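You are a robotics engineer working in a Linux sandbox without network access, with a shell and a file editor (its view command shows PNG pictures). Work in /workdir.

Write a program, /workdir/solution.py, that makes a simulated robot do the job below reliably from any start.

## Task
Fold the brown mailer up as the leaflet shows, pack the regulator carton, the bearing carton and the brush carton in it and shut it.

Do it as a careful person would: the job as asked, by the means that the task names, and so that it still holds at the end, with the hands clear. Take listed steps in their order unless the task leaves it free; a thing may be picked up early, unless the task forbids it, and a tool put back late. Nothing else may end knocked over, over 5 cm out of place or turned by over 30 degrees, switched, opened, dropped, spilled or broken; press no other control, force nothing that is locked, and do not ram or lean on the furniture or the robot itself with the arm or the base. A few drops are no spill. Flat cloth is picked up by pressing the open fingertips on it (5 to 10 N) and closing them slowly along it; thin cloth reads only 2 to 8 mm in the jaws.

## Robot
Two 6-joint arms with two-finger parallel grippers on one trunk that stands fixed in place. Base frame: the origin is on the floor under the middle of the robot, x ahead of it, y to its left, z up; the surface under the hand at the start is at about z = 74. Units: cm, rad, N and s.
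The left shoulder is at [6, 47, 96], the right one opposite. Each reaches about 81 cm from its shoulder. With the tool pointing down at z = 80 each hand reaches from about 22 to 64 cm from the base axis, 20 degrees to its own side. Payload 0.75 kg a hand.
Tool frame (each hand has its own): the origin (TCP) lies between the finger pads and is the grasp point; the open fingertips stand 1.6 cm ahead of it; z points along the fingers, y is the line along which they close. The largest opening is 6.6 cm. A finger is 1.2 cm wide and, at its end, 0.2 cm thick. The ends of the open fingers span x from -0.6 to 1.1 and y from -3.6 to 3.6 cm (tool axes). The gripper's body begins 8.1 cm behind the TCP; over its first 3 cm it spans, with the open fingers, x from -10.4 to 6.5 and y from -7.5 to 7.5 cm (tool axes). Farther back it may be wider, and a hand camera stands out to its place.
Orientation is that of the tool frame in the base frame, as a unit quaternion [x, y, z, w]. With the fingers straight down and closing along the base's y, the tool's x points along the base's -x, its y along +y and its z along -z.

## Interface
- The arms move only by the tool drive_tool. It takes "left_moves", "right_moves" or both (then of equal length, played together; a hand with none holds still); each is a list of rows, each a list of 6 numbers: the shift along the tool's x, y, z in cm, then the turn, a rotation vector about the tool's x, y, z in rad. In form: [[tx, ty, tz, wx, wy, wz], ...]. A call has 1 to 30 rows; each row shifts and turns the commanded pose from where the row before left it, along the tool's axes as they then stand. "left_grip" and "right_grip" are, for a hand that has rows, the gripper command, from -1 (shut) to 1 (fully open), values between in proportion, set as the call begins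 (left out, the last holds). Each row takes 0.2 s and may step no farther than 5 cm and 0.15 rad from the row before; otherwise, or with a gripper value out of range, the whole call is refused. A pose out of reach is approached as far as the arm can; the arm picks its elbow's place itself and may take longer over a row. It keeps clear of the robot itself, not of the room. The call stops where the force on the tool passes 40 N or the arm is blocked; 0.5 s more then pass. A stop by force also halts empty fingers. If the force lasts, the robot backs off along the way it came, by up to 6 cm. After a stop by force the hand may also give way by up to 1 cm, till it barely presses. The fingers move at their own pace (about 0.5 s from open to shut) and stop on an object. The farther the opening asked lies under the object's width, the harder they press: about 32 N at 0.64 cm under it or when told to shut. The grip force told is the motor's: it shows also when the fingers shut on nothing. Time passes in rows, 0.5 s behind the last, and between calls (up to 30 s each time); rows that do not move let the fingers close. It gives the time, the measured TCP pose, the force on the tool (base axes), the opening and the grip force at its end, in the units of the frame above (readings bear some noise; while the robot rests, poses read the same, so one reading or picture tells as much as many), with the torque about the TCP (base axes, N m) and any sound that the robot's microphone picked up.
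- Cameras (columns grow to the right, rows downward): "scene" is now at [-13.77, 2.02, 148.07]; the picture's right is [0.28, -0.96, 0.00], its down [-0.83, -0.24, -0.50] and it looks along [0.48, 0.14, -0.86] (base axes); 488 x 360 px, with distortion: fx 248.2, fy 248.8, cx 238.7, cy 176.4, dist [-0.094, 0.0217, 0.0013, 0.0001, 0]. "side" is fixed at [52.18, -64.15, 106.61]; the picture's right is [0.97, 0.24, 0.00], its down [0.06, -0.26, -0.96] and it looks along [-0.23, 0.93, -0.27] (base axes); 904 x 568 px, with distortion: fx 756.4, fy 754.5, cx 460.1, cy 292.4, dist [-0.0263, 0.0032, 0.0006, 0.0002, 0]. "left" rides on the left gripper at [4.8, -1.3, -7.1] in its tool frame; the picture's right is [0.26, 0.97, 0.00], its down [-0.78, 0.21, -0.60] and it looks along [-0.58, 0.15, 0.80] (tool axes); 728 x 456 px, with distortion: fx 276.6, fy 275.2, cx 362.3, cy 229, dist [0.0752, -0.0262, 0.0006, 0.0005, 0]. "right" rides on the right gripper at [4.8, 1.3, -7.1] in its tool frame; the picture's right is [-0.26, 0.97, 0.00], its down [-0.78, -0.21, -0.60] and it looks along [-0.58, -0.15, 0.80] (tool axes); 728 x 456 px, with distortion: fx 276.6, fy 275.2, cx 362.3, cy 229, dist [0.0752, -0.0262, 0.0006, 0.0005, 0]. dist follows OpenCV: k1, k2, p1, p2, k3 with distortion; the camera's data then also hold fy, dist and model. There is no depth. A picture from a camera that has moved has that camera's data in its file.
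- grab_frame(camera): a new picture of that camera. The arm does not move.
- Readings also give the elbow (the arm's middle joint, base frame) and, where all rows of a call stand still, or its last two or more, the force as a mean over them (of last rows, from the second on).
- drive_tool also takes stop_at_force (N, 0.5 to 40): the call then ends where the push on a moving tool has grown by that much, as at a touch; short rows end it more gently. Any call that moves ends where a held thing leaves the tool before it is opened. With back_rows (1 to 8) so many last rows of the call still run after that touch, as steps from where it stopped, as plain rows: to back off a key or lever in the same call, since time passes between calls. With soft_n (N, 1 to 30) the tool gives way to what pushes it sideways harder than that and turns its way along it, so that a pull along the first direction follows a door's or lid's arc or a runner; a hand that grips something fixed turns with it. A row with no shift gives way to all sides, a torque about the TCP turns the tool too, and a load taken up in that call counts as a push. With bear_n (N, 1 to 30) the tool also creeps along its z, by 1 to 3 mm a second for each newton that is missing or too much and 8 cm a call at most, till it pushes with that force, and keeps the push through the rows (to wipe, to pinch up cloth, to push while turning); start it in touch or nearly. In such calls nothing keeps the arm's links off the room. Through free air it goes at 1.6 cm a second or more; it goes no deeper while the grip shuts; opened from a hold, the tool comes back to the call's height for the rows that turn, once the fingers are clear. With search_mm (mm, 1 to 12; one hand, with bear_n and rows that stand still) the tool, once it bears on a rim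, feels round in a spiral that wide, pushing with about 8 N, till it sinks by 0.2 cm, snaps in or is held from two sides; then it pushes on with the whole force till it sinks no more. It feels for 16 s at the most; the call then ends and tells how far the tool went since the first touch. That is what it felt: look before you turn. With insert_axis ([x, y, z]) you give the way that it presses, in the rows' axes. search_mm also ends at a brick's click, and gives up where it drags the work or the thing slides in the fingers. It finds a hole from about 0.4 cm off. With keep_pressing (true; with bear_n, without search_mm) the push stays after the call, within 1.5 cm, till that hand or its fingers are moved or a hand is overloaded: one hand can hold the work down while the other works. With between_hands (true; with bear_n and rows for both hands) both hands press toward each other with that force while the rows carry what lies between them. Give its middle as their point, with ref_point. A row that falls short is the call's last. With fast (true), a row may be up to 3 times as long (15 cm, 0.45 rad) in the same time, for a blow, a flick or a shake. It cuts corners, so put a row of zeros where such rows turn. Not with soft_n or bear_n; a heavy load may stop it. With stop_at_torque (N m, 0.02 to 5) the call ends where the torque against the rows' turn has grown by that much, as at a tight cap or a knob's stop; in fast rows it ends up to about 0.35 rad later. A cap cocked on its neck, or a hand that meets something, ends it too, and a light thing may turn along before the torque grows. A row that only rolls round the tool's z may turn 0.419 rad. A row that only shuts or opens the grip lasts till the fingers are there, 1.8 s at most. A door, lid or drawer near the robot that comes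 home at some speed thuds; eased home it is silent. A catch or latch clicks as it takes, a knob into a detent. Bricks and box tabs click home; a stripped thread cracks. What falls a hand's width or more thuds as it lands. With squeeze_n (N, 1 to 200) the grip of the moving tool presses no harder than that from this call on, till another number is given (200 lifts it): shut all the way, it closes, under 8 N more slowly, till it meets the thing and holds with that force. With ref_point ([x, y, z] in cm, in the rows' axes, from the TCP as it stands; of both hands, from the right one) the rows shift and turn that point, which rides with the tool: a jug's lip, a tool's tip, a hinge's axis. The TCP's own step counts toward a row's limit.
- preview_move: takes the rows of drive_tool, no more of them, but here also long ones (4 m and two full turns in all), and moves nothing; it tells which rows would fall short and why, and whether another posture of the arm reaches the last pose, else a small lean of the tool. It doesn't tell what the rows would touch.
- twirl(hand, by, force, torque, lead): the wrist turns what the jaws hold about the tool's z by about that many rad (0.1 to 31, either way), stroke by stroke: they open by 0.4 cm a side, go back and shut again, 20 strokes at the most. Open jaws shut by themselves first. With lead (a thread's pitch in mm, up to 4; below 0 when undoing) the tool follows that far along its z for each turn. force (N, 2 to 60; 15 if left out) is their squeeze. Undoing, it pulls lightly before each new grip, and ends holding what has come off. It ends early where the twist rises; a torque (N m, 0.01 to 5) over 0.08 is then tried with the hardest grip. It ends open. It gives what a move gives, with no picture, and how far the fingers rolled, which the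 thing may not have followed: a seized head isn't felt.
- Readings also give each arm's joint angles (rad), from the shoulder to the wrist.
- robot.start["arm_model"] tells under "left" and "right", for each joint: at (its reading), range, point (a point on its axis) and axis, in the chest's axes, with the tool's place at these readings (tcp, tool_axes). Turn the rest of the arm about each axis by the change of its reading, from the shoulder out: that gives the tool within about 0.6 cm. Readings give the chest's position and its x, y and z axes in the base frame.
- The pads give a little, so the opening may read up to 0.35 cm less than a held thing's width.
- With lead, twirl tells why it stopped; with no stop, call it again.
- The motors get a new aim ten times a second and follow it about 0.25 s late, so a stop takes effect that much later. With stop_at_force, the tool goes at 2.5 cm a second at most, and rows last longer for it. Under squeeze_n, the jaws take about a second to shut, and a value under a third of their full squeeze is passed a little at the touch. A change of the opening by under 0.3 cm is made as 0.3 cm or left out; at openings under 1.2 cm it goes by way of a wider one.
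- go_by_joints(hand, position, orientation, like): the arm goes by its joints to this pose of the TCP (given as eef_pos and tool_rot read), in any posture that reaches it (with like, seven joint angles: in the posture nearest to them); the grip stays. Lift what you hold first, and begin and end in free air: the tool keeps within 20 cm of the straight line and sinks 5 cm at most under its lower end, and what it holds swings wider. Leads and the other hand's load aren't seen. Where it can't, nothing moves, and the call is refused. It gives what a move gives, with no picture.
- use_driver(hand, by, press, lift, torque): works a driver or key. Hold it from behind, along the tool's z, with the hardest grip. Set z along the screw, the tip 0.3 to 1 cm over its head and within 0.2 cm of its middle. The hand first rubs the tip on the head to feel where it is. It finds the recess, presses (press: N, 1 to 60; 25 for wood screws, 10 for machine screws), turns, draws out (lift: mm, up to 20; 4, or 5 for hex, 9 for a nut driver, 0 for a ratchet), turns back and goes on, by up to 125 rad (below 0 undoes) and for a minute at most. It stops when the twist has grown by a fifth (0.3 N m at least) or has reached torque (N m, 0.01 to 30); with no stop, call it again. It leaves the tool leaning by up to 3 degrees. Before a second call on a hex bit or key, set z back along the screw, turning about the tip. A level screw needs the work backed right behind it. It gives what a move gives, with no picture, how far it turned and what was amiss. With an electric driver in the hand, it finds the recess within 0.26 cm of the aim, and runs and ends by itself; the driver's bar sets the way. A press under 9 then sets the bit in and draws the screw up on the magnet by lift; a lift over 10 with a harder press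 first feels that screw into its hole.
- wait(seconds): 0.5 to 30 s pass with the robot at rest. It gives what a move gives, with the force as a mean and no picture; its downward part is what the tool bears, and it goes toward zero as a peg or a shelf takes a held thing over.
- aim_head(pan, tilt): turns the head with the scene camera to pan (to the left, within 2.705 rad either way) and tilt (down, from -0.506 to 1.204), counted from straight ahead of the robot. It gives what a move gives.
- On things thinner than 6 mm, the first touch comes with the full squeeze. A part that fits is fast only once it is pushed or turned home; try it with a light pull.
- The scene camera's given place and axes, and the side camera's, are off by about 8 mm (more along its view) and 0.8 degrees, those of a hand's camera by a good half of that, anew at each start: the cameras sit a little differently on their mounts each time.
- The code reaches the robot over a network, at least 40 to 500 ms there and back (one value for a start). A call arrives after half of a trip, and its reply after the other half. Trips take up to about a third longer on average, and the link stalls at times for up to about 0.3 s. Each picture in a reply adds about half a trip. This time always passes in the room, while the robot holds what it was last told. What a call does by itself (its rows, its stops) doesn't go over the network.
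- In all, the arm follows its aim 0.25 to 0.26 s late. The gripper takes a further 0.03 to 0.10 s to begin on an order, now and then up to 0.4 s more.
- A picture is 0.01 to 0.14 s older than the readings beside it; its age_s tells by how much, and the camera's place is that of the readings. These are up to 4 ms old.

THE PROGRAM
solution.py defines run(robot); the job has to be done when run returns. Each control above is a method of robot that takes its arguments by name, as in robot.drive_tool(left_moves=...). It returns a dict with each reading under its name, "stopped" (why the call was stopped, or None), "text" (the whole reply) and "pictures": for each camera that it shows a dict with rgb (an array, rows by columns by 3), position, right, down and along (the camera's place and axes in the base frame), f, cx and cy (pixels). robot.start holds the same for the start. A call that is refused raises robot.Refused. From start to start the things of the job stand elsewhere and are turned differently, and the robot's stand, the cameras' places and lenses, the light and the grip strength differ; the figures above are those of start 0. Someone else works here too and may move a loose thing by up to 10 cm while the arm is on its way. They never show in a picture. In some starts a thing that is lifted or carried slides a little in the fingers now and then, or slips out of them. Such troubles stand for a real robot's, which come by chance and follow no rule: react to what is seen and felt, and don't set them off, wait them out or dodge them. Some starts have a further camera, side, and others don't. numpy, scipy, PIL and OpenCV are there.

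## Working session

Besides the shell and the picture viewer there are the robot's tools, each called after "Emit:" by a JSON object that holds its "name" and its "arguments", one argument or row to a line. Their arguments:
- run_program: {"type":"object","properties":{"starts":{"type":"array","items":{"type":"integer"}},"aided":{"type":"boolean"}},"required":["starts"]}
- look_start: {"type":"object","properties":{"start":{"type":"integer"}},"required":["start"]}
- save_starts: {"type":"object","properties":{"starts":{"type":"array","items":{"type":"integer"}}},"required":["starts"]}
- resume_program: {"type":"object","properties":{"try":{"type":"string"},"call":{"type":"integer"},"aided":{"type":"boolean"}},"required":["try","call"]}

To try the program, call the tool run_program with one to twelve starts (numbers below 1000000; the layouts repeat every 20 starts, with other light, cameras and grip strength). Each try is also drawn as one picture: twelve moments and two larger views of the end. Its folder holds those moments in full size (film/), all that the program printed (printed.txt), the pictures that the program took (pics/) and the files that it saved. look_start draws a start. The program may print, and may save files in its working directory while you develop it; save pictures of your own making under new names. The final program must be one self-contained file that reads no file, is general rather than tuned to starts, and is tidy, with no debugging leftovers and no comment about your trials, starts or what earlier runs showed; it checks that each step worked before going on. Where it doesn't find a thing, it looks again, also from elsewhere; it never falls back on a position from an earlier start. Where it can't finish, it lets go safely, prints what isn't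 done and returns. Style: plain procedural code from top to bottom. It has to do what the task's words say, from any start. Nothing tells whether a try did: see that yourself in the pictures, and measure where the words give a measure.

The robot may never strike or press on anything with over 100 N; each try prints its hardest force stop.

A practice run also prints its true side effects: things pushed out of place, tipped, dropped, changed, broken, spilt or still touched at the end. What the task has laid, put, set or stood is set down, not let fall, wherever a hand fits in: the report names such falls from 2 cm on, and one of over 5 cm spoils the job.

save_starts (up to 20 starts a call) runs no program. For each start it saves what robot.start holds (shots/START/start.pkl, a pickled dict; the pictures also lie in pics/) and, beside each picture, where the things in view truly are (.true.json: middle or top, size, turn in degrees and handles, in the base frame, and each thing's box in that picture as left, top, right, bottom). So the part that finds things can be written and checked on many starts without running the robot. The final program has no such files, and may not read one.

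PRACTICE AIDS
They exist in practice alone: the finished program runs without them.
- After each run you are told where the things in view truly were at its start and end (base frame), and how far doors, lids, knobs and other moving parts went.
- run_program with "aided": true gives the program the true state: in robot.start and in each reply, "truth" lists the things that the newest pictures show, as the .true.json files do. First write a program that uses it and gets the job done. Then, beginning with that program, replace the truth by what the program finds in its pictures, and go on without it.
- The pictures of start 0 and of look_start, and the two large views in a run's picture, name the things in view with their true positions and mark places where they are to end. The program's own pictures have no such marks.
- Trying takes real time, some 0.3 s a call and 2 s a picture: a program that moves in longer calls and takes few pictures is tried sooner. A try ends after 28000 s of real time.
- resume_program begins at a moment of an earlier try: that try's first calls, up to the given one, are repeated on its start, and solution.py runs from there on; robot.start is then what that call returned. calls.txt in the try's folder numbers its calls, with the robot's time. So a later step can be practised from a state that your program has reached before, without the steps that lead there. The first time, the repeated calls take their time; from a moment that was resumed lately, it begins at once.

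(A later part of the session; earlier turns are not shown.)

Emit:
{"name": "run_program", "arguments": {
  "starts": [4,8,9,1],
  "aided": true
}}

```text
start 4: the program ran to its end; ended at 1213 s after 488 calls; force stops 0; side effects: none; picture: runs/069_start4/film.png
truly, at the start (base frame, cm): brown mailer middle [34.0, 11.1, 74.1], turned -37.0 degrees; regulator carton middle [57.8, -4.1, 75.0], turned 32.0 degrees; brown mailer inside top [34.3, 11.4, 74.3], turned -37.0 degrees; bearing carton middle [66.3, 16.4, 74.8], turned 69.0 degrees; brush carton middle [62.5, 7.0, 74.8], turned 99.0 degrees; brown mailer right front ear middle [37.5, -2.7, 74.1], turned to -0.0 degrees (shut 90.0, open 0.0); brown mailer front wall middle [28.6, 3.8, 74.1], turned to -0.0 degrees (shut 90.0, open 0.0); brown mailer right outer wall middle [43.9, 3.7, 74.1], turned to -0.0 degrees (shut 90.0, open 0.0); brown mailer right wall top middle [46.9, 1.4, 74.1], turned to 0.0 degrees (shut 90.0, open 0.0); brown mailer right inner wall middle [49.9, -0.8, 74.1], turned to 0.0 degrees (shut 90.0, open 0.0); brown mailer back wall middle [39.5, 18.4, 74.1], turned to -0.0 degrees (shut 90.0, open 0.0); brown mailer left back ear middle [30.5, 24.8, 74.1], turned to 0.0 degrees (shut 90.0, open 0.0); brown mailer lid middle [44.8, 25.5, 74.1], turned to -0.0 degrees (shut 90.0, open 0.0); brown mailer left lid wing middle [36.6, 31.6, 74.1], turned to 0.0 degrees (shut 90.0, open 0.0); brown mailer left outer wall middle [24.2, 18.4, 74.1], turned to -0.0 degrees (shut 90.0, open 0.0); brown mailer right back ear middle [48.2, 11.7, 74.1], turned to 0.0 degrees (shut 90.0, open 0.0)
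truly, at the end (base frame, cm): brown mailer middle [36.2, 2.1, 74.1], turned -86.0 degrees; regulator carton middle [35.4, 4.9, 75.3], turned 4.0 degrees; brown mailer inside top [36.6, 2.1, 74.3], turned -86.0 degrees; bearing carton middle [34.8, 6.4, 77.1], turned -84.0 degrees; brush carton middle [35.3, -1.0, 75.1], turned -174.0 degrees; brown mailer right wall top middle [36.8, -6.4, 81.1], turned to 80.5 degrees (shut 90.0, open 0.0); brown mailer left wall top middle [35.6, 10.6, 81.1], turned to 80.6 degrees (shut 90.0, open 0.0); brown mailer right outer wall middle [36.8, -6.8, 77.6], turned to 89.7 degrees (shut 90.0, open 0.0); brown mailer right front ear middle [33.6, -6.6, 77.5], turned to 89.5 degrees (shut 90.0, open 0.0); brown mailer right inner wall middle [36.8, -6.0, 77.8], turned to 98.8 degrees (shut 90.0, open 0.0); brown mailer right lid wing middle [36.9, -5.5, 78.3], turned to 91.9 degrees (shut 90.0, open 0.0); brown mailer left outer wall middle [35.6, 10.9, 77.6], turned to 89.7 degrees (shut 90.0, open 0.0); brown mailer left front ear middle [32.4, 10.3, 77.5], turned to 89.5 degrees (shut 90.0, open 0.0); brown mailer left inner wall middle [35.6, 10.2, 77.8], turned to 98.8 degrees (shut 90.0, open 0.0); brown mailer left lid wing middle [35.8, 9.7, 78.3], turned to 92.3 degrees (shut 90.0, open 0.0); brown mailer right back ear middle [39.8, -6.2, 77.4], turned to 89.5 degrees (shut 90.0, open 0.0)
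truly, parts that move: brown mailer right front ear turns from 90 (shut) to 0 (open) degrees: -0 at the start, -22.2 to 157.2 on the way, 89.5 at the end; brown mailer front wall turns from 90 (shut) to 0 (open) degrees: -0 at the start, -0 to 147.3 on the way, 89.3 at the end; brown mailer right outer wall turns from 90 (shut) to 0 (open) degrees: -0 at the start, -1.5 to 90.4 on the way, 89.7 at the end; brown mailer right wall top turns from 90 (shut) to 0 (open) degrees: 0 at the start, -3.2 to 96.3 on the way, 80.5 at the end; brown mailer right inner wall turns from 90 (shut) to 0 (open) degrees: 0 at the start, 0 to 109.3 on the way, 98.8 at the end; brown mailer back wall turns from 90 (shut) to 0 (open) degrees: -0 at the start, -0.1 to 158.1 on the way, 90.4 at the end; brown mailer left back ear turns from 90 (shut) to 0 (open) degrees: 0 at the start, -59.3 to 170.5 on the way, 89.5 at the end; brown mailer lid turns from 90 (shut) to 0 (open) degrees: -0 at the start, -1.4 to 91.5 on the way, 91.5 at the end

start 8: the program ran to its end; ended at 919 s after 458 calls; force stops 0; side effects: none; picture: runs/069_start8/film.png
truly, at the start (base frame, cm): brown mailer middle [30.1, 12.0, 74.1], turned -27.0 degrees; regulator carton middle [43.0, -17.7, 75.0], turned 162.0 degrees; brown mailer inside top [30.3, 12.4, 74.3], turned -27.0 degrees; bearing carton middle [53.7, 15.2, 74.8], turned -130.0 degrees; brush carton middle [62.2, 5.5, 74.8], turned -119.0 degrees; brown mailer right front ear middle [35.8, -1.0, 74.1], turned to -0.0 degrees (shut 90.0, open 0.0); brown mailer front wall middle [26.0, 3.9, 74.1], turned to 0.0 degrees (shut 90.0, open 0.0); brown mailer back wall middle [34.2, 20.1, 74.1], turned to -0.0 degrees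 (shut 90.0, open 0.0); brown mailer right outer wall middle [41.0, 6.4, 74.1], turned to -0.0 degrees (shut 90.0, open 0.0); brown mailer right wall top middle [44.4, 4.7, 74.1], turned to 0.0 degrees (shut 90.0, open 0.0); brown mailer right inner wall middle [47.7, 3.0, 74.1], turned to 0.0 degrees (shut 90.0, open 0.0); brown mailer left back ear middle [24.4, 25.0, 74.1], turned to 0.0 degrees (shut 90.0, open 0.0); brown mailer left outer wall middle [19.1, 17.6, 74.1], turned to -0.0 degrees (shut 90.0, open 0.0); brown mailer lid middle [38.3, 28.1, 74.1], turned to -0.0 degrees (shut 90.0, open 0.0); brown mailer right back ear middle [44.0, 15.0, 74.1], turned to 0.0 degrees (shut 90.0, open 0.0); brown mailer left lid wing middle [29.1, 32.7, 74.1], turned to 0.0 degrees (shut 90.0, open 0.0)
truly, at the end (base frame, cm): brown mailer middle [32.8, 1.9, 74.1], turned -90.0 degrees; regulator carton middle [32.2, 3.7, 75.3], turned 1.0 degrees; brown mailer inside top [33.2, 1.9, 74.3], turned -90.0 degrees; bearing carton middle [31.5, 5.0, 77.1], turned 0.0 degrees; brush carton middle [63.0, 13.3, 75.8], turned -118.0 degrees; brown mailer left lid wing middle [38.6, 12.1, 86.5], turned to -1.1 degrees (shut 90.0, open 0.0); brown mailer left wall top middle [32.8, 10.4, 81.1], turned to 79.8 degrees (shut 90.0, open 0.0); brown mailer right lid wing middle [38.6, -8.4, 86.5], turned to 0.1 degrees (shut 90.0, open 0.0); brown mailer left outer wall middle [32.8, 10.7, 77.6], turned to 89.7 degrees (shut 90.0, open 0.0); brown mailer left front ear middle [29.7, 10.4, 77.5], turned to 89.5 degrees (shut 90.0, open 0.0); brown mailer tuck flap middle [38.2, 1.9, 95.1], turned to 8.5 degrees (shut 90.0, open 0.0); brown mailer left inner wall middle [32.8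, 10.0, 77.8], turned to 99.5 degrees (shut 90.0, open 0.0); brown mailer left back ear middle [36.0, 10.4, 77.5], turned to 89.5 degrees (shut 90.0, open 0.0); brown mailer right wall top middle [32.8, -6.6, 81.1], turned to 79.7 degrees (shut 90.0, open 0.0); brown mailer right outer wall middle [32.8, -7.0, 77.6], turned to 89.7 degrees (shut 90.0, open 0.0); brown mailer lid middle [38.6, 1.9, 86.5], turned to 0.1 degrees (shut 90.0, open 0.0)
truly, parts that move: brown mailer right front ear turns from 90 (shut) to 0 (open) degrees: -0 at the start, -25.2 to 153.2 on the way, 89.5 at the end; brown mailer front wall turns from 90 (shut) to 0 (open) degrees: 0 at the start, 0 to 148.8 on the way, 89.9 at the end; brown mailer back wall turns from 90 (shut) to 0 (open) degrees: -0 at the start, -0.1 to 162.2 on the way, 89.3 at the end; brown mailer right outer wall turns from 90 (shut) to 0 (open) degrees: -0 at the start, -1.1 to 90.3 on the way, 89.7 at the end; brown mailer right wall top turns from 90 (shut) to 0 (open) degrees: 0 at the start, -3.3 to 92.7 on the way, 79.7 at the end; brown mailer right inner wall turns from 90 (shut) to 0 (open) degrees: 0 at the start, -0.2 to 109.3 on the way, 99.6 at the end; brown mailer left back ear turns from 90 (shut) to 0 (open) degrees: 0 at the start, -74.7 to 171 on the way, 89.5 at the end; brown mailer left outer wall turns from 90 (shut) to 0 (open) degrees: -0 at the start, -0.8 to 90.3 on the way, 89.7 at the end

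start 9: the program ran to its end; ended at 1082 s after 512 calls; force stops 0; side effects: none; picture: runs/069_start9/film.png
truly, at the start (base frame, cm): brown mailer middle [28.5, -2.8, 74.1], turned -62.0 degrees; regulator carton middle [33.6, -33.3, 75.0], turned -137.0 degrees; brown mailer inside top [28.8, -2.6, 74.3], turned -62.0 degrees; bearing carton middle [44.4, -33.5, 74.8], turned -116.0 degrees; brush carton middle [52.9, -19.5, 74.8], turned -96.0 degrees; brown mailer back wall middle [36.5, 1.5, 74.1], turned to -0.0 degrees (shut 90.0, open 0.0); brown mailer front wall middle [20.4, -6.9, 74.1], turned to 0.0 degrees (shut 90.0, open 0.0); brown mailer left outer wall middle [22.8, 8.2, 74.1], turned to -0.0 degrees (shut 90.0, open 0.0); brown mailer left back ear middle [31.3, 11.2, 74.1], turned to 0.0 degrees (shut 90.0, open 0.0); brown mailer right outer wall middle [34.1, -13.7, 74.1], turned to -0.0 degrees (shut 90.0, open 0.0); brown mailer left front ear middle [15.4, 2.9, 74.1], turned to -0.0 degrees (shut 90.0, open 0.0); brown mailer right back ear middle [41.5, -8.4, 74.1], turned to 0.0 degrees (shut 90.0, open 0.0); brown mailer left wall top middle [21.0, 11.5, 74.1], turned to 0.0 degrees (shut 90.0, open 0.0); brown mailer right front ear middle [25.6, -16.7, 74.1], turned to -0.0 degrees (shut 90.0, open 0.0); brown mailer lid middle [44.5, 5.6, 74.1], turned to -0.0 degrees (shut 90.0, open 0.0); brown mailer right wall top middle [35.9, -17.0, 74.1], turned to 0.0 degrees (shut 90.0, open 0.0)
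truly, at the end (base frame, cm): brown mailer middle [33.5, 1.6, 74.1], turned -89.0 degrees; regulator carton middle [33.2, 3.9, 75.3], turned 1.0 degrees; brown mailer inside top [33.9, 1.6, 74.3], turned -89.0 degrees; bearing carton middle [31.9, 4.5, 77.1], turned 0.0 degrees; brush carton middle [32.5, -1.9, 75.1], turned 1.0 degrees; brown mailer right wall top middle [33.6, -6.9, 81.1], turned to 80.5 degrees (shut 90.0, open 0.0); brown mailer left wall top middle [33.4, 10.2, 81.1], turned to 79.9 degrees (shut 90.0, open 0.0); brown mailer right outer wall middle [33.6, -7.2, 77.6], turned to 89.7 degrees (shut 90.0, open 0.0); brown mailer right front ear middle [30.4, -6.9, 77.5], turned to 89.5 degrees (shut 90.0, open 0.0); brown mailer right inner wall middle [33.6, -6.5, 77.8], turned to 98.8 degrees (shut 90.0, open 0.0); brown mailer right lid wing middle [33.7, -6.0, 78.3], turned to 91.8 degrees (shut 90.0, open 0.0); brown mailer left outer wall middle [33.4, 10.5, 77.6], turned to 89.7 degrees (shut 90.0, open 0.0); brown mailer left front ear middle [30.2, 10.1, 77.5], turned to 89.5 degrees (shut 90.0, open 0.0); brown mailer left inner wall middle [33.4, 9.8, 77.8], turned to 99.4 degrees (shut 90.0, open 0.0); brown mailer left lid wing middle [33.6, 9.3, 78.3], turned to 90.0 degrees (shut 90.0, open 0.0); brown mailer right back ear middle [36.7, -6.8, 77.4], turned to 89.5 degrees (shut 90.0, open 0.0)
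truly, parts that move: brown mailer back wall turns from 90 (shut) to 0 (open) degrees: -0 at the start, -0.1 to 161.2 on the way, 90.2 at the end; brown mailer front wall turns from 90 (shut) to 0 (open) degrees: 0 at the start, 0 to 146.7 on the way, 89.3 at the end; brown mailer left outer wall turns from 90 (shut) to 0 (open) degrees: -0 at the start, -0.1 to 90.4 on the way, 89.7 at the end; brown mailer left back ear turns from 90 (shut) to 0 (open) degrees: 0 at the start, -69.9 to 169.8 on the way, 89.5 at the end; brown mailer right outer wall turns from 90 (shut) to 0 (open) degrees: -0 at the start, -2.7 to 90.3 on the way, 89.7 at the end; brown mailer left front ear turns from 90 (shut) to 0 (open) degrees: -0 at the start, -19.6 to 166.3 on the way, 89.5 at the end; brown mailer right back ear turns from 90 (shut) to 0 (open) degrees: 0 at the start, -69.9 to 157.1 on the way, 89.5 at the end; brown mailer left wall top turns from 90 (shut) to 0 (open) degrees: 0 at the start, -3.4 to 93.8 on the way, 79.9 at the end

start 1: the program ran to its end; ended at 943 s after 456 calls; force stops 4, the hardest at 48 N; side effects: none; picture: runs/069_start1/film.png
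truly, at the start (base frame, cm): brown mailer middle [26.4, 20.6, 74.1], turned -35.0 degrees; regulator carton middle [51.1, 1.4, 75.0], turned -86.0 degrees; brown mailer inside top [26.7, 21.0, 74.3], turned -35.0 degrees; bearing carton middle [33.4, -9.2, 74.8], turned -171.0 degrees; brush carton middle [57.8, 17.3, 74.8], turned -51.0 degrees; brown mailer back wall middle [31.7, 28.1, 74.1], turned to -0.0 degrees (shut 90.0, open 0.0); brown mailer lid middle [36.8, 35.4, 74.1], turned to -0.0 degrees (shut 90.0, open 0.0); brown mailer right back ear middle [40.6, 21.6, 74.1], turned to 0.0 degrees (shut 90.0, open 0.0); brown mailer right lid wing middle [45.2, 29.5, 74.1], turned to 0.0 degrees (shut 90.0, open 0.0); brown mailer left back ear middle [22.6, 34.3, 74.1], turned to 0.0 degrees (shut 90.0, open 0.0); brown mailer left lid wing middle [28.4, 41.3, 74.1], turned to 0.0 degrees (shut 90.0, open 0.0); brown mailer right outer wall middle [36.5, 13.6, 74.1], turned to -0.0 degrees (shut 90.0, open 0.0); brown mailer tuck flap middle [41.7, 42.4, 74.1], turned to -0.0 degrees (shut 90.0, open 0.0); brown mailer right front ear middle [30.3, 7.0, 74.1], turned to -0.0 degrees (shut 90.0, open 0.0); brown mailer left outer wall middle [16.4, 27.7, 74.1], turned to -0.0 degrees (shut 90.0, open 0.0); brown mailer right wall top middle [39.6, 11.4, 74.1], turned to 0.0 degrees (shut 90.0, open 0.0)
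truly, at the end (base frame, cm): brown mailer middle [36.0, 7.7, 74.1], turned -94.0 degrees; regulator carton middle [55.4, -0.3, 75.0], turned -67.0 degrees; brown mailer inside top [36.4, 7.7, 74.3], turned -94.0 degrees; bearing carton middle [43.7, -23.3, 74.8], turned -180.0 degrees; brush carton middle [59.3, 18.7, 74.8], turned -90.0 degrees; brown mailer right lid wing middle [41.1, -2.9, 86.5], turned to 0.4 degrees (shut 90.0, open 0.0); brown mailer left front ear middle [33.1, 16.7, 77.7], turned to 84.6 degrees (shut 90.0, open 0.0); brown mailer lid middle [41.9, 7.3, 86.5], turned to 0.6 degrees (shut 90.0, open 0.0); brown mailer front wall middle [29.9, 8.2, 77.5], turned to 82.8 degrees (shut 90.0, open 0.0); brown mailer right front ear middle [29.5, -2.8, 77.5], turned to 10.3 degrees (shut 90.0, open 0.0); brown mailer right back ear middle [38.6, -1.4, 77.5], turned to 80.2 degrees (shut 90.0, open 0.0); brown mailer tuck flap middle [41.6, 7.3, 95.1], turned to 9.3 degrees (shut 90.0, open 0.0); brown mailer left lid wing middle [42.8, 17.5, 86.5], turned to -1.0 degrees (shut 90.0, open 0.0); brown mailer left back ear middle [39.9, 16.1, 77.5], turned to 86.6 degrees (shut 90.0, open 0.0); brown mailer right outer wall middle [35.0, -4.5, 74.2], turned to 0.3 degrees (shut 90.0, open 0.0); brown mailer right inner wall middle [34.6, -9.8, 77.6], turned to 41.8 degrees (shut 90.0, open 0.0)
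truly, parts that move: brown mailer back wall turns from 90 (shut) to 0 (open) degrees: -0 at the start, -0.1 to 159.4 on the way, 88.2 at the end; brown mailer lid turns from 90 (shut) to 0 (open) degrees: -0 at the start, -1.4 to 12.2 on the way, 0.6 at the end; brown mailer right back ear turns from 90 (shut) to 0 (open) degrees: 0 at the start, -63.4 to 157.7 on the way, 80.2 at the end; brown mailer right lid wing turns from 90 (shut) to 0 (open) degrees: 0 at the start, 0 to 0.5 on the way, 0.4 at the end; brown mailer left back ear turns from 90 (shut) to 0 (open) degrees: 0 at the start, -63.4 to 169.3 on the way, 86.6 at the end; brown mailer left lid wing turns from 90 (shut) to 0 (open) degrees: 0 at the start, -1.4 to 1.1 on the way, -1 at the end; brown mailer right outer wall turns from 90 (shut) to 0 (open) degrees: -0 at the start, -0.3 to 2.6 on the way, 0.3 at the end; brown mailer tuck flap turns from 90 (shut) to 0 (open) degrees: -0 at the start, -17.3 to 87.8 on the way, 9.3 at the end
```

```bash
cd /workdir && cat > sm.sh <<'E'
#!/bin/bash
for d in runs/$1*; do echo "== $d"; grep -nE 'MARK|FAILED|REJECTED|CHANGED|LOST|STOP|REFUSED|in tray' $d/log.txt | sed -E 's/(MARK [0-9]+) [^|]*\|/\1/' | awk '/MARK/{n=$2; if (n<18) {m=m" "n":"$4; next}} {print substr($0,1,230)} END{print "marks" m}'; done; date
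E
chmod +x sm.sh; ./sm.sh 069
```

```text
== runs/069_start1
259:250 raise_front:1521 l [3.5 -10.5 1.1] e [-0.5 -0.1 0.7] F [-1 0 3] w 6.6 left hand out of reach, approached as far as the arm can: row 17 (row 17: the arm would meet the robot's body; short by 0.5 cm and STOP
260:251 raise_front:1522 l [3.5 -10.5 1.] e [0. 0. -0.] F [-2 0 1] w 6.6 left hand out of reach, approached as far as the arm can: row 1 (row 1: the arm would meet the robot's body; short by 0.5 cm and 0 STOP
302:291 push_ear:1582 r [18.8 -8.1 6.] e [6.7 0.9 3.1] F [2 0 2] w 0.0 right hand out of reach, approached as far as the arm can: row 2 (row 2: the arm would meet the robot's body; short by 1.2 cm and STOP
303:292 push_ear:1583 r [18.6 -8. 5.7] e [11.6 -5.5 2.8] F [2 -2 2] w 0.0 right hand out of reach, approached as far as the arm can: row 1 (row 1: the arm would meet the robot's body; short by 0.8 cm and STOP
328: view 41 glance:853 right REJECTED wrong=53.1 [37.79 9.1 -82.12] back=87.0 right_outer=40.0 right_top=2.0 right_inner=33.0 err [1.19 1.4 12.88] 
329: doubts glance:853 [-6.1, 12.1] CHANGED {'right_outer': 90, 'right_top': 90, 'right_inner': 90}
330: view 42 glance:853 right REJECTED wrong=41.6 [37.79 9.1 -82.12] back=87.0 right_outer=90.0 right_top=90.0 right_inner=90.0 err [1.19 1.4 12.88] 
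332: doubts search:838 [1.8, 0.0] CHANGED {'back': 72}
333: view 43 search:839 scene REJECTED wrong=17.3 [37. 7.5 -91.12] back=72.0 right_outer=90.0 right_top=90.0 right_inner=90.0 err [0.4 -0.2 3.88] 
335: view 44 glance:853 right REJECTED wrong=42.4 [37. 7.5 -91.12] back=72.0 right_outer=90.0 right_top=90.0 right_inner=90.0 err [0.4 -0.2 3.88] 
339: view 45 search:839 scene REJECTED wrong=16.0 [35.5 9.5 -97.12] back=72.0 right_outer=90.0 right_top=90.0 right_inner=90.0 err [-1.1 1.8 -2.12] 
341: view 46 glance:853 right REJECTED wrong=25.4 [35.5 9.5 -97.12] back=72.0 right_outer=90.0 right_top=90.0 right_inner=90.0 err [-1.1 1.8 -2.12] 
345: view 47 search:839 scene REJECTED wrong=15.6 [35.5 9. -97.12] back=72.0 right_outer=90.0 right_top=90.0 right_inner=90.0 err [-1.1 1.3 -2.12] 
353: view 48 glance:853 right REJECTED wrong=22.7 [35.5 9.5 -97.12] back=87.0 right_outer=90.0 right_top=90.0 right_inner=90.0 err [-1. 1.8 -2.12] 
357: view 49 search:839 scene REJECTED wrong=18.0 [35. 8.5 -100.12] back=87.0 right_outer=90.0 right_top=90.0 right_inner=90.0 err [-1.5 0.8 -5.12] 
359: view 50 glance:853 right REJECTED wrong=22.6 [35.5 9.5 -97.12] back=87.0 right_outer=90.0 right_top=90.0 right_inner=90.0 err [-1. 1.8 -2.12] 
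363: view 51 search:839 scene REJECTED wrong=17.9 [35. 8.5 -100.12] back=87.0 right_outer=90.0 right_top=90.0 right_inner=90.0 err [-1.5 0.8 -5.12] 
365: view 52 glance:853 right REJECTED wrong=22.4 [35.5 9.5 -97.12] back=87.0 right_outer=90.0 right_top=90.0 right_inner=90.0 err [-1. 1.8 -2.12] 
369: view 53 search:839 scene REJECTED wrong=17.8 [35. 8.5 -100.12] back=87.0 right_outer=90.0 right_top=90.0 right_inner=90.0 err [-1.5 0.8 -5.12] 
374:342 iron:1694 r [6.6 -0. 8.7] e [0.6 0.8 -0.1] F [8 -2 7] w 0.0 STOP
393: view 54 glance:853 right REJECTED wrong=17.9 [35.5 9.5 -97.12] back=87.0 right_outer=50.0 right_top=45.0 right_inner=45.0 err [-0.6 1.7 -3.12] 
397: view 55 search:839 scene REJECTED wrong=15.0 [35. 8. -97.12] back=87.0 right_outer=50.0 right_top=45.0 right_inner=45.0 err [-1.1 0.2 -3.12] 
399: view 56 glance:853 right REJECTED wrong=18.0 [35.5 9.5 -97.12] back=87.0 right_outer=50.0 right_top=45.0 right_inner=45.0 err [-0.6 1.7 -3.12] 
403: view 57 search:839 scene REJECTED wrong=15.0 [35. 8. -97.12] back=87.0 right_outer=50.0 right_top=45.0 right_inner=45.0 err [-1.1 0.2 -3.12] 
405: view 58 glance:853 right REJECTED wrong=17.9 [35.5 9.5 -97.12] back=87.0 right_outer=50.0 right_top=45.0 right_inner=45.0 err [-0.6 1.7 -3.12] 
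409: view 59 search:839 scene REJECTED wrong=14.9 [35. 8. -97.12] back=87.0 right_outer=50.0 right_top=45.0 right_inner=45.0 err [-1.1 0.2 -3.12] 
414:373 iron:1694 r [6.6 0.4 9.5] e [0.6 1.2 0.7] F [5 0 1] w 0.0 STOP
433: view 60 glance:853 right REJECTED wrong=18.4 [35.5 9.5 -97.12] back=87.0 right_outer=50.0 right_top=45.0 right_inner=45.0 err [-0.7 1.9 -3.12] 
437: view 61 search:839 scene REJECTED wrong=14.8 [35. 8. -97.12] back=87.0 right_outer=50.0 right_top=45.0 right_inner=45.0 err [-1.2 0.4 -3.12] 
439: view 62 glance:853 right REJECTED wrong=18.3 [35.5 9.5 -97.12] back=87.0 right_outer=50.0 right_top=45.0 right_inner=45.0 err [-0.7 1.9 -3.12] 
443: view 63 search:839 scene REJECTED wrong=14.9 [35. 8. -97.12] back=87.0 right_outer=50.0 right_top=45.0 right_inner=45.0 err [-1.2 0.4 -3.12] 
445: view 64 glance:853 right REJECTED wrong=18.1 [35.5 9.5 -97.12] back=87.0 right_outer=50.0 right_top=45.0 right_inner=45.0 err [-0.7 1.9 -3.12] 
449: view 65 search:839 scene REJECTED wrong=14.9 [35. 8. -97.12] back=87.0 right_outer=50.0 right_top=45.0 right_inner=45.0 err [-1.2 0.4 -3.12] 
454:404 iron:1694 r [6.6 0.2 10.4] e [0.6 1. 1.6] F [6 -1 5] w 0.0 STOP
473: view 66 glance:853 right REJECTED wrong=18.7 [35.5 9.5 -97.12] back=87.0 right_outer=50.0 right_top=45.0 right_inner=45.0 err [-0.5 1.7 -3.12] 
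477: view 67 search:839 scene REJECTED wrong=15.1 [35. 8. -97.12] back=87.0 right_outer=50.0 right_top=45.0 right_inner=45.0 err [-1. 0.2 -3.12] 
479: view 68 glance:853 right REJECTED wrong=18.8 [35.5 9.5 -97.12] back=87.0 right_outer=50.0 right_top=45.0 right_inner=45.0 err [-0.5 1.7 -3.12] 
483: view 69 search:839 scene REJECTED wrong=15.1 [35. 8. -97.12] back=87.0 right_outer=50.0 right_top=45.0 right_inner=45.0 err [-1. 0.2 -3.12] 
485: view 70 glance:853 right REJECTED wrong=18.7 [35.5 9.5 -97.12] back=87.0 right_outer=50.0 right_top=45.0 right_inner=45.0 err [-0.5 1.7 -3.12] 
489: view 71 search:839 scene REJECTED wrong=15.2 [35. 8. -97.12] back=87.0 right_outer=50.0 right_top=45.0 right_inner=45.0 err [-1. 0.2 -3.12] 
494:435 iron:1694 r [6.9 0.4 9.3] e [0.9 1.2 0.5] F [4 0 1] w 0.0 STOP
512:FAILED [('fold_right_side', 1745), ('fold_side', 1741)] Stuck('the tabs of the right wall do not click in')
marks 1:26 2:82 3:126 4:152 5:201 6:245 7:264 8:276 9:296
== runs/069_start4
376: view 45 in tray regulator 14.64 
399: view 47 in tray bearing 9.69 
423: view 49 in tray brush 7.13 
499:MARK 18 call 488 t 1212.2 @36.2,2.1,74.1 -86/0 rfe=90 fw=89 row=90 rwt=80 riw=99 bw=90 lbe=90 l=92 llw=92 low=90 rbe=90 lwt=81 liw=99 tf=88 lfe=90 rlw=92 
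marks 1:25 2:49 3:95 4:121 5:177 6:199 7:218 8:230 9:250 10:290 11:333 12:344 13:369 14:391 15:417 16:429 17:457
== runs/069_start8
420: view 47 in tray regulator 16.32 
443: view 49 in tray bearing 9.95 
471:FAILED [('<lambda>', 1982), ('pack', 1186), ('rake', 1106)] Stuck('the brush carton is out of reach')
marks 1:25 2:64 3:94 4:120 5:192 6:239 7:259 8:271 9:291 10:331 11:374 12:385 13:406 14:428
== runs/069_start9
147: view 27 glance:853 left REJECTED wrong=37.0 [37.8 7.06 -90.9] back=51.4 lid=2.0 tuck=15.0 left_inner=14.0 err [-1.2 1.06 -0.9] 
149: view 28 search:839 scene REJECTED wrong=20.9 [41. 7. -96.9] back=51.4 lid=2.0 tuck=15.0 left_inner=14.0 err [2. 1. -6.9] 
151: view 29 glance:853 left REJECTED wrong=40.6 [41. 7. -96.9] back=51.4 lid=2.0 tuck=15.0 left_inner=14.0 err [2. 1. -6.9] 
153: view 30 search:839 scene REJECTED wrong=21.1 [41. 6.5 -96.9] back=51.4 lid=2.0 tuck=15.0 left_inner=14.0 err [2. 0.5 -6.9] 
155: view 31 glance:853 left REJECTED wrong=41.0 [41. 7. -96.9] back=51.4 lid=2.0 tuck=15.0 left_inner=14.0 err [2. 1. -6.9] 
157: view 32 search:839 scene REJECTED wrong=21.1 [41. 6.5 -96.9] back=51.4 lid=2.0 tuck=15.0 left_inner=14.0 err [2. 0.5 -6.9] 
159: view 33 glance:853 left REJECTED wrong=40.6 [41. 7. -96.9] back=51.4 lid=2.0 tuck=15.0 front=0.0 err [2. 1. -6.9] 
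163: view 35 glance:853 left REJECTED wrong=39.7 [41. 7. -96.9] back=51.4 lid=2.0 tuck=15.0 front=45.1 err [2. 1. -6.9] 
167: view 37 glance:853 left REJECTED wrong=19.8 [38.73 5.95 -90.28] back=51.4 lid=2.0 tuck=15.0 front=57.1 err [-0.27 -0.05 -0.28] 
172: view 39 glance:853 right REJECTED wrong=36.3 [38.73 5.95 -90.28] back=51.4 front=57.2 err [-0.27 -0.05 -0.28] 
176: view 41 glance:853 right REJECTED wrong=35.7 [38.73 5.95 -90.28] back=51.4 front=57.6 err [-0.27 -0.05 -0.28] 
180: view 43 glance:853 right REJECTED wrong=33.8 [38.73 5.95 -90.28] back=51.4 front=57.2 err [-0.27 -0.05 -0.28] 
424: view 65 in tray regulator 15.33 
444: view 67 in tray bearing 7.08 
465: view 69 in tray brush 4.94 
541:MARK 18 call 512 t 1081.9 @33.5,1.6,74.1 -89/0 bw=90 fw=89 low=90 lbe=90 row=90 lfe=90 rbe=90 lwt=80 rfe=90 l=91 rwt=80 riw=99 llw=90 liw=99 tf=88 rlw=92 
marks 1:26 2:47 3:100 4:126 5:155 6:207 7:244 8:256 9:276 10:316 11:368 12:379 13:400 14:420 15:441 16:453 17:481
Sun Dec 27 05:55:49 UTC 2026
```

```bash
cd /workdir && sed -n '160,330p' runs/069_start1/log.txt | grep -vE 'straddle|bend_over' | cut -c1-165
```

```text
153 glance:851 r [20.9 -2.5 15.] e [-0.1 -0. -0.] F [-3 3 0] w 6.57 
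 view 25 glance:853 right wrong=1.5 [36.71 7.86 -91.32] back=52.8 lid=2.0 tuck=15.0 right_inner=2.9 err [-0.59 0.36 -0.32] 
155 pry:1287 r [20.2 -0.9 7.4] e [-0. 0.3 0.4] F [3 -2 1] w 6.57 
164 rock:1246 r [20.3 -1.5 0.2] e [-0.1 -0.1 -0.] F [5 -4 22] w 6.17 
165 rock:1250 r [18.9 -1.5 3.] e [-0.2 -0.1 0.] F [9 -4 24] w 6.17 riw=47 
166 rock:1252 r [20.4 -1.4 6.2] e [0.1 0.1 -0.] F [-4 3 -2] w 6.6 riw=14 
167 glance:851 r [21. -2.5 14.9] e [-0. -0. -0.1] F [-3 3 -1] w 6.6 
 view 26 glance:853 right wrong=1.7 [36.71 7.85 -91.31] back=52.4 lid=2.0 tuck=15.0 right_inner=12.5 err [-0.59 0.35 -0.31] 
169 glance:851 l [-21. -2.5 15.1] e [0. 0. 0.1] F [1 4 -1] w 6.57 
 view 27 glance:853 left wrong=0.2 [36.77 7.67 -91.27] back=52.9 lid=2.0 tuck=15.0 left_inner=0.0 err [-0.53 0.17 -0.27] 
171 pry:1287 l [-20.2 -1. 7.1] e [-0.1 0.2 0.1] F [-2 -3 1] w 6.57 
180 rock:1246 l [-20. -1. 0.] e [0.2 0.2 0.] F [-3 -4 19] w 6.11 
181 rock:1250 l [-18.8 -0.9 2.7] e [-0. 0.2 -0.1] F [-9 -5 19] w 6.11 liw=48 
182 rock:1252 l [-19.9 -0.7 6.2] e [0.1 0.3 0.2] F [3 3 -2] w 6.6 @37.2,7.3,74.2 -94/0 liw=18 
183 glance:851 l [-20.9 -2.4 15.1] e [0.1 0.1 0.1] F [1 3 -1] w 6.6 
 view 28 glance:853 left wrong=0.2 [36.71 7.51 -94.05] back=49.6 lid=2.0 tuck=15.0 left_inner=17.6 err [-0.49 0.21 -0.05] 
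185 glance:851 l [-21. -2.3 15.] e [-0. 0.2 -0.] F [-1 -3 0] w 6.6 
 view 29 glance:853 left wrong=0.1 [36.72 7.5 -94.08] back=49.5 lid=2.0 tuck=15.0 front=0.1 err [-0.48 0.2 -0.08] 
188 pry:1287 l [-3. -9.1 6.9] e [-0. 0.5 -0.1] F [-4 -2 0] w 6.6 bw=50 
196 rock:1246 l [-3.5 -9.4 0.] e [-0. 0.3 0.] F [-4 -2 21] w 5.78 
197 rock:1250 l [-3.4 -8.1 2.9] e [0.1 0. -0.] F [-1 -7 22] w 5.78 fw=47 
198 rock:1252 l [-3.6 -9.5 5.8] e [-0.1 -0. -0.2] F [4 3 -1] w 6.6 fw=14 
200 glance:851 l [-20.8 -2.8 15.1] e [0.2 -0.3 0.1] F [1 4 -1] w 6.6 
 view 30 glance:853 left wrong=0.2 [36.68 7.47 -94.12] back=49.3 lid=2.0 tuck=15.0 front=13.8 err [-0.52 0.17 -0.12] 
MARK 5 pry up its side and front panels | call 201 t 418.4 @37.2,7.3,74.1 -94/0 bw=50 tf=13 liw=18 riw=15 fw=14 
202 glance:851 r [21.1 -2.6 15.] e [0.1 -0.1 -0.] F [-3 3 0] w 6.6 
 view 31 glance:853 right wrong=1.6 [36.65 7.66 -94.13] back=48.4 front=13.2 err [-0.55 0.36 -0.13] 
204 fold_back:1499 r [15.7 0.3 8.4] e [-0.3 0.3 0.4] F [2 -1 2] w 6.6 
205 hold_down:1315 r [14.7 0.1 1.2] e [-0.1 0.1 -0.] F [2 -1 2] w 0.0 
206 hold_down:1316 r [14.8 0. 0.2] e [0. 0. -0.3] F [-1 1 6] w 0.0 
207 hold_down:1317 r [14.8 -0. 0.2] e [-0. -0. -0.1] F [-9 5 22] w 0.0 
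208 glance:851 l [-20.9 -2.9 15.1] e [0.1 -0.4 0.1] F [1 0 -1] w 6.6 
 view 32 glance:853 left wrong=0.1 [36.7 7.44 -94.13] back=49.4 lid=0.4 tuck=15.0 err [-0.5 0.14 -0.13] 
210 overfold_back:1484 l [-7.4 5.4 26.7] e [-0.4 0.4 -0.3] F [-1 -4 -1] w 0.0 
211 overfold_back:1485 l [-4.4 19.1 10.9] e [0.1 0.1 -0.1] F [-1 -1 2] w 0.0 
212 overfold_back:1487 l [-4.3 0.7 5.2] e [0.2 -0.1 0.3] F [-5 -6 10] w 0.0 bw=137 rbe=-3 lbe=-2 
213 overfold_back:1488 l [-4.2 0.9 4.5] e [0.3 0.5 0.5] F [-2 -1 11] w 0.0 bw=141 rbe=-8 lbe=-7 
214 crease:1468 l [-4.2 0.8 4.3] e [0. -0.1 -0.3] F [1 8 5] w 0.0 rbe=-12 lbe=-12 
215 crease:1468 l [-4.1 0.6 4.] e [0. -0.2 -0.3] F [1 9 14] w 0.0 bw=145 rbe=-17 lbe=-17 
216 crease:1468 l [-4.1 0.4 3.7] e [-0. -0.2 -0.2] F [2 13 16] w 0.0 bw=148 rbe=-24 lbe=-24 
217 crease:1468 l [-4.2 0.2 3.5] e [-0. -0.2 -0.2] F [5 17 17] w 0.0 bw=150 rbe=-30 lbe=-30 
218 crease:1468 l [-4.2 -0. 3.3] e [-0. -0.2 -0.2] F [4 15 18] w 0.0 bw=152 rbe=-38 lbe=-38 
219 crease:1468 l [-4.2 -0.2 3.] e [-0. -0.2 -0.3] F [3 13 18] w 0.0 bw=155 rbe=-48 lbe=-48 
220 overfold_back:1490 l [-11. 14. 19.] e [-0. -0. -0.5] F [0 1 -2] w 0.0 bw=82 rbe=-30 tf=11 
221 overfold_back:1492 l [-16.9 2.1 23.6] e [0.1 0.1 0.6] F [0 5 -1] w 0.0 
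222 glance:851 l [-21.2 -2.5 15.2] e [-0.2 0. 0.2] F [1 5 0] w 6.53 
 view 33 glance:853 left wrong=0.1 [36.54 7.46 -93.68] back=81.7 front=13.8 left_back_ear=-30.5 err [-0.46 0.16 0.32] 
 doubts glance:853 [-8.1, -18.9]
224 overfold_back:1484 l [-6.8 5.3 27.1] e [0.2 0.3 0.1] F [-1 -3 -1] w 0.0 
225 overfold_back:1485 l [-4.2 11. 16.1] e [0.3 -0.2 -0.3] F [-1 -5 1] w 0.0 lbe=-30 
226 overfold_back:1487 l [-4.5 0. 4.7] e [0. -0.7 -0.2] F [-2 -3 2] w 0.0 bw=144 
227 overfold_back:1488 l [-4.5 -0.2 3.9] e [-0. -0.5 -0.] F [-8 -8 12] w 0.0 bw=149 rbe=-33 lbe=-33 
228 crease:1468 l [-4.4 -0.1 3.7] e [0.1 0. -0.2] F [5 11 4] w 0.0 rbe=-38 lbe=-38 
229 crease:1468 l [-4.5 -0.4 3.4] e [-0. -0.3 -0.3] F [3 13 12] w 0.0 bw=154 rbe=-47 lbe=-47 
230 crease:1468 l [-4.5 -0.8 2.9] e [0. -0.3 -0.5] F [5 15 13] w 0.0 @36.9,7.3,74.1 -93/0 bw=159 rbe=-62 lbe=-62 
231 overfold_back:1490 l [-11. 13.8 18.8] e [-0. -0.2 -0.7] F [-1 1 -2] w 0.0 bw=80 l=-1 rbe=-34 
232 overfold_back:1492 l [-17. 1.9 22.9] e [-0. -0.1 -0.1] F [0 4 -1] w 0.0 
233 glance:851 l [-20.9 -2.4 15.3] e [0.1 0.1 0.3] F [1 4 -1] w 6.6 
 view 34 glance:853 left wrong=1.2 [36.45 7.43 -93.39] back=80.3 front=14.2 left_back_ear=-35.4 err [-0.45 0.13 -0.39] 
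 doubts glance:853 [-4.8, -17.8]
235 overfold_back:1484 l [-7.3 5.1 27.1] e [-0.3 0.1 0.1] F [-1 -4 0] w 0.0 
236 overfold_back:1485 l [-4.4 11.2 16.4] e [0.1 -0.3 0.1] F [-2 -4 1] w 0.0 lbe=-34 
237 overfold_back:1487 l [-4.3 0.3 4.6] e [0.2 -0.4 -0.3] F [-1 -3 3] w 0.0 bw=143 l=1 
238 overfold_back:1488 l [-4.4 0.2 3.9] e [0.1 -0.2 -0.1] F [-1 -3 6] w 0.0 bw=148 
239 crease:1468 l [-4.4 0.1 3.7] e [-0. -0.1 -0.2] F [2 7 5] w 0.0 bw=150 rbe=-39 lbe=-39 
240 crease:1468 l [-4.4 -0.2 3.3] e [-0. -0.3 -0.4] F [4 10 11] w 0.0 bw=154 rbe=-47 lbe=-47 
241 crease:1468 l [-4.4 -0.6 2.8] e [-0. -0.4 -0.5] F [4 12 12] w 0.0 bw=159 rbe=-63 lbe=-63 
242 overfold_back:1490 l [-11. 14. 19.1] e [-0. -0. -0.4] F [-1 0 -2] w 0.0 bw=96 rbe=-36 
243 overfold_back:1492 l [-17. 2.1 23.1] e [-0. 0.1 0.1] F [0 4 0] w 0.0 
244 glance:851 l [-21.2 -2.3 15.2] e [-0.2 0.2 0.2] F [1 4 -2] w 6.6 
 view 35 glance:853 left wrong=0.1 [36.31 7.39 -93.09] back=96.6 front=14.1 left_back_ear=-37.1 err [-0.49 0.09 -0.09] 
 doubts glance:853 [-16.9, -22.4]
MARK 6 fold the back wall up | call 245 t 502.9 @36.8,7.3,74.1 -93/0 bw=96 rbe=-36 lbe=-63 tf=9 liw=18 riw=15 fw=15 
246 reach_front:1513 l [-19.9 -6. 20.2] e [0.1 -0. 0.2] F [1 2 -2] w 6.6 
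248 reach_front:1513 l [-11.8 -8.9 14.] e [0.2 0.1 -0.] F [-2 -2 1] w 6.6 
249 raise_front:1520 l [3.9 -8.8 7.6] e [-0.1 0.2 -0.4] F [-4 -3 0] w 6.6 
250 raise_front:1521 l [3.5 -10.5 1.1] e [-0.5 -0.1 0.7] F [-1 0 3] w 6.6 left hand out of reach, approached as far as the arm can: row 17 (row 17: the arm would mee
251 raise_front:1522 l [3.5 -10.5 1.] e [0. 0. -0.] F [-2 0 1] w 6.6 left hand out of reach, approached as far as the arm can: row 1 (row 1: the arm would meet the r
252 raise_front:1530 l [3.5 -7.2 3.8] e [-0.5 0.2 -1.3] F [0 -1 -6] w 6.6 @36.8,7.3,74.4 -93/2 fw=42 
253 raise_front:1531 l [4.2 -1.7 6.1] e [0.2 -0.8 -0.5] F [-7 -6 3] w 6.6 bw=92 rwt=2 fw=96 
254 raise_front:1532 l [4. -6.9 10.5] e [0. 0.1 -1.] F [0 0 -2] w 6.6 @36.8,7.3,74.1 -93/0 fw=47 
255 overfold_front:1541 l [4. -13. 9.3] e [-0. -0. -0.2] F [5 2 -2] w 0.0 
256 overfold_front:1542 l [4.1 -1.3 4.8] e [0.1 0.1 0.4] F [-4 -3 2] w 0.0 fw=133 
257 overfold_front:1544 l [4.1 -0.7 4.2] e [0.1 -0. 0.7] F [-6 -5 9] w 0.0 rfe=-5 lfe=-4 fw=139 
258 crease:1468 l [4.1 -0.7 4.2] e [-0. 0.1 -0.1] F [4 -3 4] w 0.0 rfe=-7 lfe=-7 
259 crease:1468 l [4. -0.5 4.] e [-0. 0.2 -0.2] F [3 -9 9] w 0.0 rfe=-10 lfe=-10 fw=142 
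260 crease:1468 l [4. -0.3 3.7] e [0. 0.2 -0.3] F [6 -9 13] w 0.0 lbe=-36 rfe=-16 lfe=-16 fw=145 
261 overfold_front:1546 l [3.8 -10.2 10.] e [-0.2 -0.2 0.] F [3 2 -2] w 0.0 rfe=-6 lfe=-6 fw=82 
263 glance:851 l [-20.7 -2.6 15.1] e [0.3 -0.1 0.1] F [1 4 0] w 6.6 
 view 36 glance:853 left wrong=0.1 [36.33 7.43 -93.22] back=91.4 front=82.0 left_back_ear=-36.9 left_front_ear=-5.9 err [-0.47 0.13 -0.22] 
 doubts glance:853 [-8.5, -14.1, -15.1]
MARK 7 fold the front wall up | call 264 t 554.7 @36.8,7.3,74.1 -93/0 bw=91 rbe=-36 lbe=-36 tf=9 rfe=-6 rwt=2 liw=18 lfe=-6 riw=15 fw=82 
265 push_ear:1581 l [-19.1 11.2 8.4] e [0.3 0. 0.] F [0 -4 2] w 0.0 
266 push_ear:1582 l [-10.7 10.1 2.9] e [0. -0.1 -0.5] F [1 5 -2] w 0.0 
267 push_ear:1583 l [-7.1 2.9 3.3] e [-0.1 0.3 -0.1] F [-2 -2 1] w 0.0 bw=80 lbe=117 
268 push_ear:1584 l [-5. 5.3 3.4] e [-0.2 0.3 0.] F [-2 -4 2] w 0.0 lbe=169 
269 push_ear:1585 l [-18.1 4. 6.4] e [0. 0.2 0.] F [0 -1 -3] w 0.0 lbe=87 
270 push_ear:1581 l [-20.6 -6.9 7.9] e [-0.1 0.2 0.] F [-1 3 -4] w 0.0 
271 push_ear:1582 l [-12.1 -8.9 2.8] e [-0. 0.1 -0.1] F [-1 -2 2] w 0.0 
272 push_ear:1583 l [-6.8 -2.8 2.9] e [0.2 -0.4 0.] F [-2 -1 2] w 0.0 lfe=119 fw=75 
273 push_ear:1584 l [-4.7 -5.3 2.6] e [0. -0.5 -0.3] F [-1 0 -3] w 0.0 lfe=165 fw=66 
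274 push_ear:1585 l [-17.8 -3.9 6.] e [0.2 -0.1 0.1] F [0 3 -3] w 0.0 lfe=85 
275 glance:851 l [-21.1 -2.6 14.9] e [-0.1 -0.1 -0.1] F [1 -1 -2] w 6.57 
 view 37 glance:853 left wrong=0.2 [36.32 7.6 -93.38] back=81.1 front=66.2 left_back_ear=86.0 left_front_ear=86.0 err [-0.48 0.4 -0.38] 
 doubts glance:853 [0.0, -5.1, 0.0, -5.5]
MARK 8 fold the left ears in | call 276 t 587.3 @36.8,7.2,74.1 -93/0 bw=81 rbe=-36 lbe=87 tf=9 rfe=-6 rwt=2 liw=18 lfe=85 riw=15 fw=66 
278 hold_front:1609 l [-7.1 -6.8 13.8] e [-0.1 0.2 -0.] F [0 -1 1] w 5.97 
279 hold_front:1610 l [-5.3 -7.1 4.8] e [-0.3 -0.1 0.] F [-2 -3 2] w 5.97 
280 hold_front:1611 l [-5. -5.6 4.9] e [0. 0. 0.1] F [-2 -3 1] w 0.23 fw=89 
281 hold_front:1612 l [-5. -5.6 4.8] e [-0. 0. -0.] F [1 0 18] w 0.23 
282 fold_right_ears:1630 r [15. -0.3 7.8] e [0.1 -0.2 -0.4] F [0 0 -3] w 0.0 
283 glance:851 r [21.3 -2.7 15.1] e [0.3 -0.2 0.1] F [-3 3 -2] w 6.6 
 view 38 glance:853 right wrong=1.4 [36. 7.37 -92.57] back=80.7 right_back_ear=-37.3 right_front_ear=-7.4 err [-0.8 0.17 0.43] 
285 push_ear:1581 r [19.3 11.5 8.6] e [-0.1 0.3 0.2] F [2 -3 2] w 0.0 
286 push_ear:1582 r [11.2 10.4 3.1] e [0.5 0.2 -0.3] F [-1 5 -2] w 0.0 
287 push_ear:1583 r [6.9 2.7 3.4] e [-0.1 0.2 -0.] F [4 -2 2] w 0.0 rbe=116 
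288 push_ear:1584 r [4.9 5.4 3.3] e [0.2 0.5 -0.1] F [3 -3 2] w 0.0 bw=67 rbe=158 
289 push_ear:1585 r [18. 3.5 6.] e [-0. -0.4 -0.4] F [-2 2 -4] w 0.0 rbe=81 
290 push_ear:1581 r [20.5 -7. 8.] e [-0. 0.1 0.1] F [-1 2 -3] w 0.0 bw=70 
291 push_ear:1582 r [18.8 -8.1 6.] e [6.7 0.9 3.1] F [2 0 2] w 0.0 right hand out of reach, approached as far as the arm can: row 2 (row 2: the arm would meet the ro
292 push_ear:1583 r [18.6 -8. 5.7] e [11.6 -5.5 2.8] F [2 -2 2] w 0.0 right hand out of reach, approached as far as the arm can: row 1 (row 1: the arm would meet the
293 push_ear:1584 r [4. -6.3 2.2] e [-0.7 -1.5 -0.7] F [2 -2 2] w 0.0 @38.5,9.3,74.2 -82/0 bw=73 rfe=14 fw=92 
294 push_ear:1585 r [17.8 -4. 5.3] e [-0.2 -0.2 -0.6] F [-3 2 -3] w 0.0 
295 glance:851 r [21.2 -2.4 14.9] e [0.2 0.1 -0.1] F [-1 0 -2] w 6.57 
 view 39 glance:853 right wrong=0.9 [37.81 9.34 -82.36] back=69.9 right_back_ear=86.0 right_front_ear=86.0 err [-0.69 0.04 -0.36] 
 doubts glance:853 [-0.6, -4.0, 0.0, -0.2]
MARK 9 fold the right ears in | call 296 t 641.7 @38.5,9.3,74.2 -82/0 bw=73 rbe=80 lbe=87 tf=9 rfe=15 liw=18 lfe=85 riw=15 fw=90 
297 glance:851 r [21. -2.4 15.] e [0. 0.1 -0.] F [3 -3 0] w 6.57 
 view 40 glance:853 right wrong=0.4 [37.79 9.1 -82.12] back=72.0 lid=0.4 tuck=15.0 right_inner=15.0 err [-0.71 -0.1 -0.12] 
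299 scoop:1301 r [20.6 -1.2 6.9] e [-0. 0.2 0.1] F [3 -3 0] w 6.57 
300 scoop:1302 r [20.7 -1.7 2.6] e [0. -0.3 -0.2] F [-1 1 1] w 6.57 @38.5,9.2,74.2 -83/0 
301 scoop:1302 r [20.8 -1.8 0.7] e [0.2 -0.4 -0.1] F [3 -3 3] w 6.57 rwt=-1 
302 scoop:1303 r [15.2 -0.7 5.9] e [0.3 0.7 0.3] F [6 -4 2] w 6.6 rwt=13 riw=55 
303 scoop:1305 r [16.6 -0.9 4.5] e [0.2 0.5 0.2] F [1 0 2] w 2.44 row=2 rwt=8 riw=64 
304 scoop:1306 r [16.3 -1.1 4.4] e [-0.1 0.3 0.] F [-1 -2 2] w 0.2 rwt=11 riw=74 
305 raise_side:1647 r [13.4 1.9 11.1] e [4.5 3.3 -0.8] F [21 -7 -3] w 0.49 @39.4,9.9,76.4 -76/15 low=15 rwt=56 riw=29 
306 raise_side:1648 r [15.4 -0.8 9.] e [1.2 0.6 -0.7] F [-1 3 -2] w 0.2 @38.6,9.0,75.7 -82/10 low=10 rwt=43 riw=38 
307 raise_side:1649 r [16.4 -1.3 14.5] e [0.2 0.1 -0.5] F [-3 2 -2] w 6.6 @36.9,7.7,74.8 -94/4 low=4 rwt=26 
308 right_back:1669 r [24. 4.3 22.] e [-0. 0.3 -0.] F [-1 5 -1] w 0.0 
309 right_back:1670 r [14.9 18.9 16.6] e [-0.1 0.1 0.6] F [2 -6 2] w 0.0 
310 right_back:1671 r [4.8 8.8 19.5] e [-0.2 -0.3 -0.9] F [-5 8 -3] w 0.0 
311 right_back:1672 r [4.8 6.7 19.6] e [-0.2 -0.1 -1.] F [-4 7 -2] w 0.0 @36.7,7.7,74.7 -95/3 bw=80 
312 right_back:1673 r [14.8 13. 18.2] e [-0.2 -0.2 -1.] F [-2 7 -3] w 0.0 
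313 right_back:1674 r [24.1 1.9 22.2] e [0.1 -0.1 0.2] F [-1 5 -1] w 0.0 
314 glance:851 r [20.8 -2.5 15.3] e [-0.2 0. 0.3] F [0 1 2] w 6.6 
 view 41 glance:853 right REJECTED wrong=53.1 [37.79 9.1 -82.12] back=87.0 right_outer=40.0 right_top=2.0 right_inner=33.0 err [1.19 1.4 12.88] 
 doubts glance:853 [-6.1, 12.1] CHANGED {'right_outer': 90, 'right_top': 90, 'right_inner': 90}
 view 42 glance:853 right REJECTED wrong=41.6 [37.79 9.1 -82.12] back=87.0 right_outer=90.0 right_top=90.0 right_inner=90.0 err [1.19 1.4 12.88] 
```

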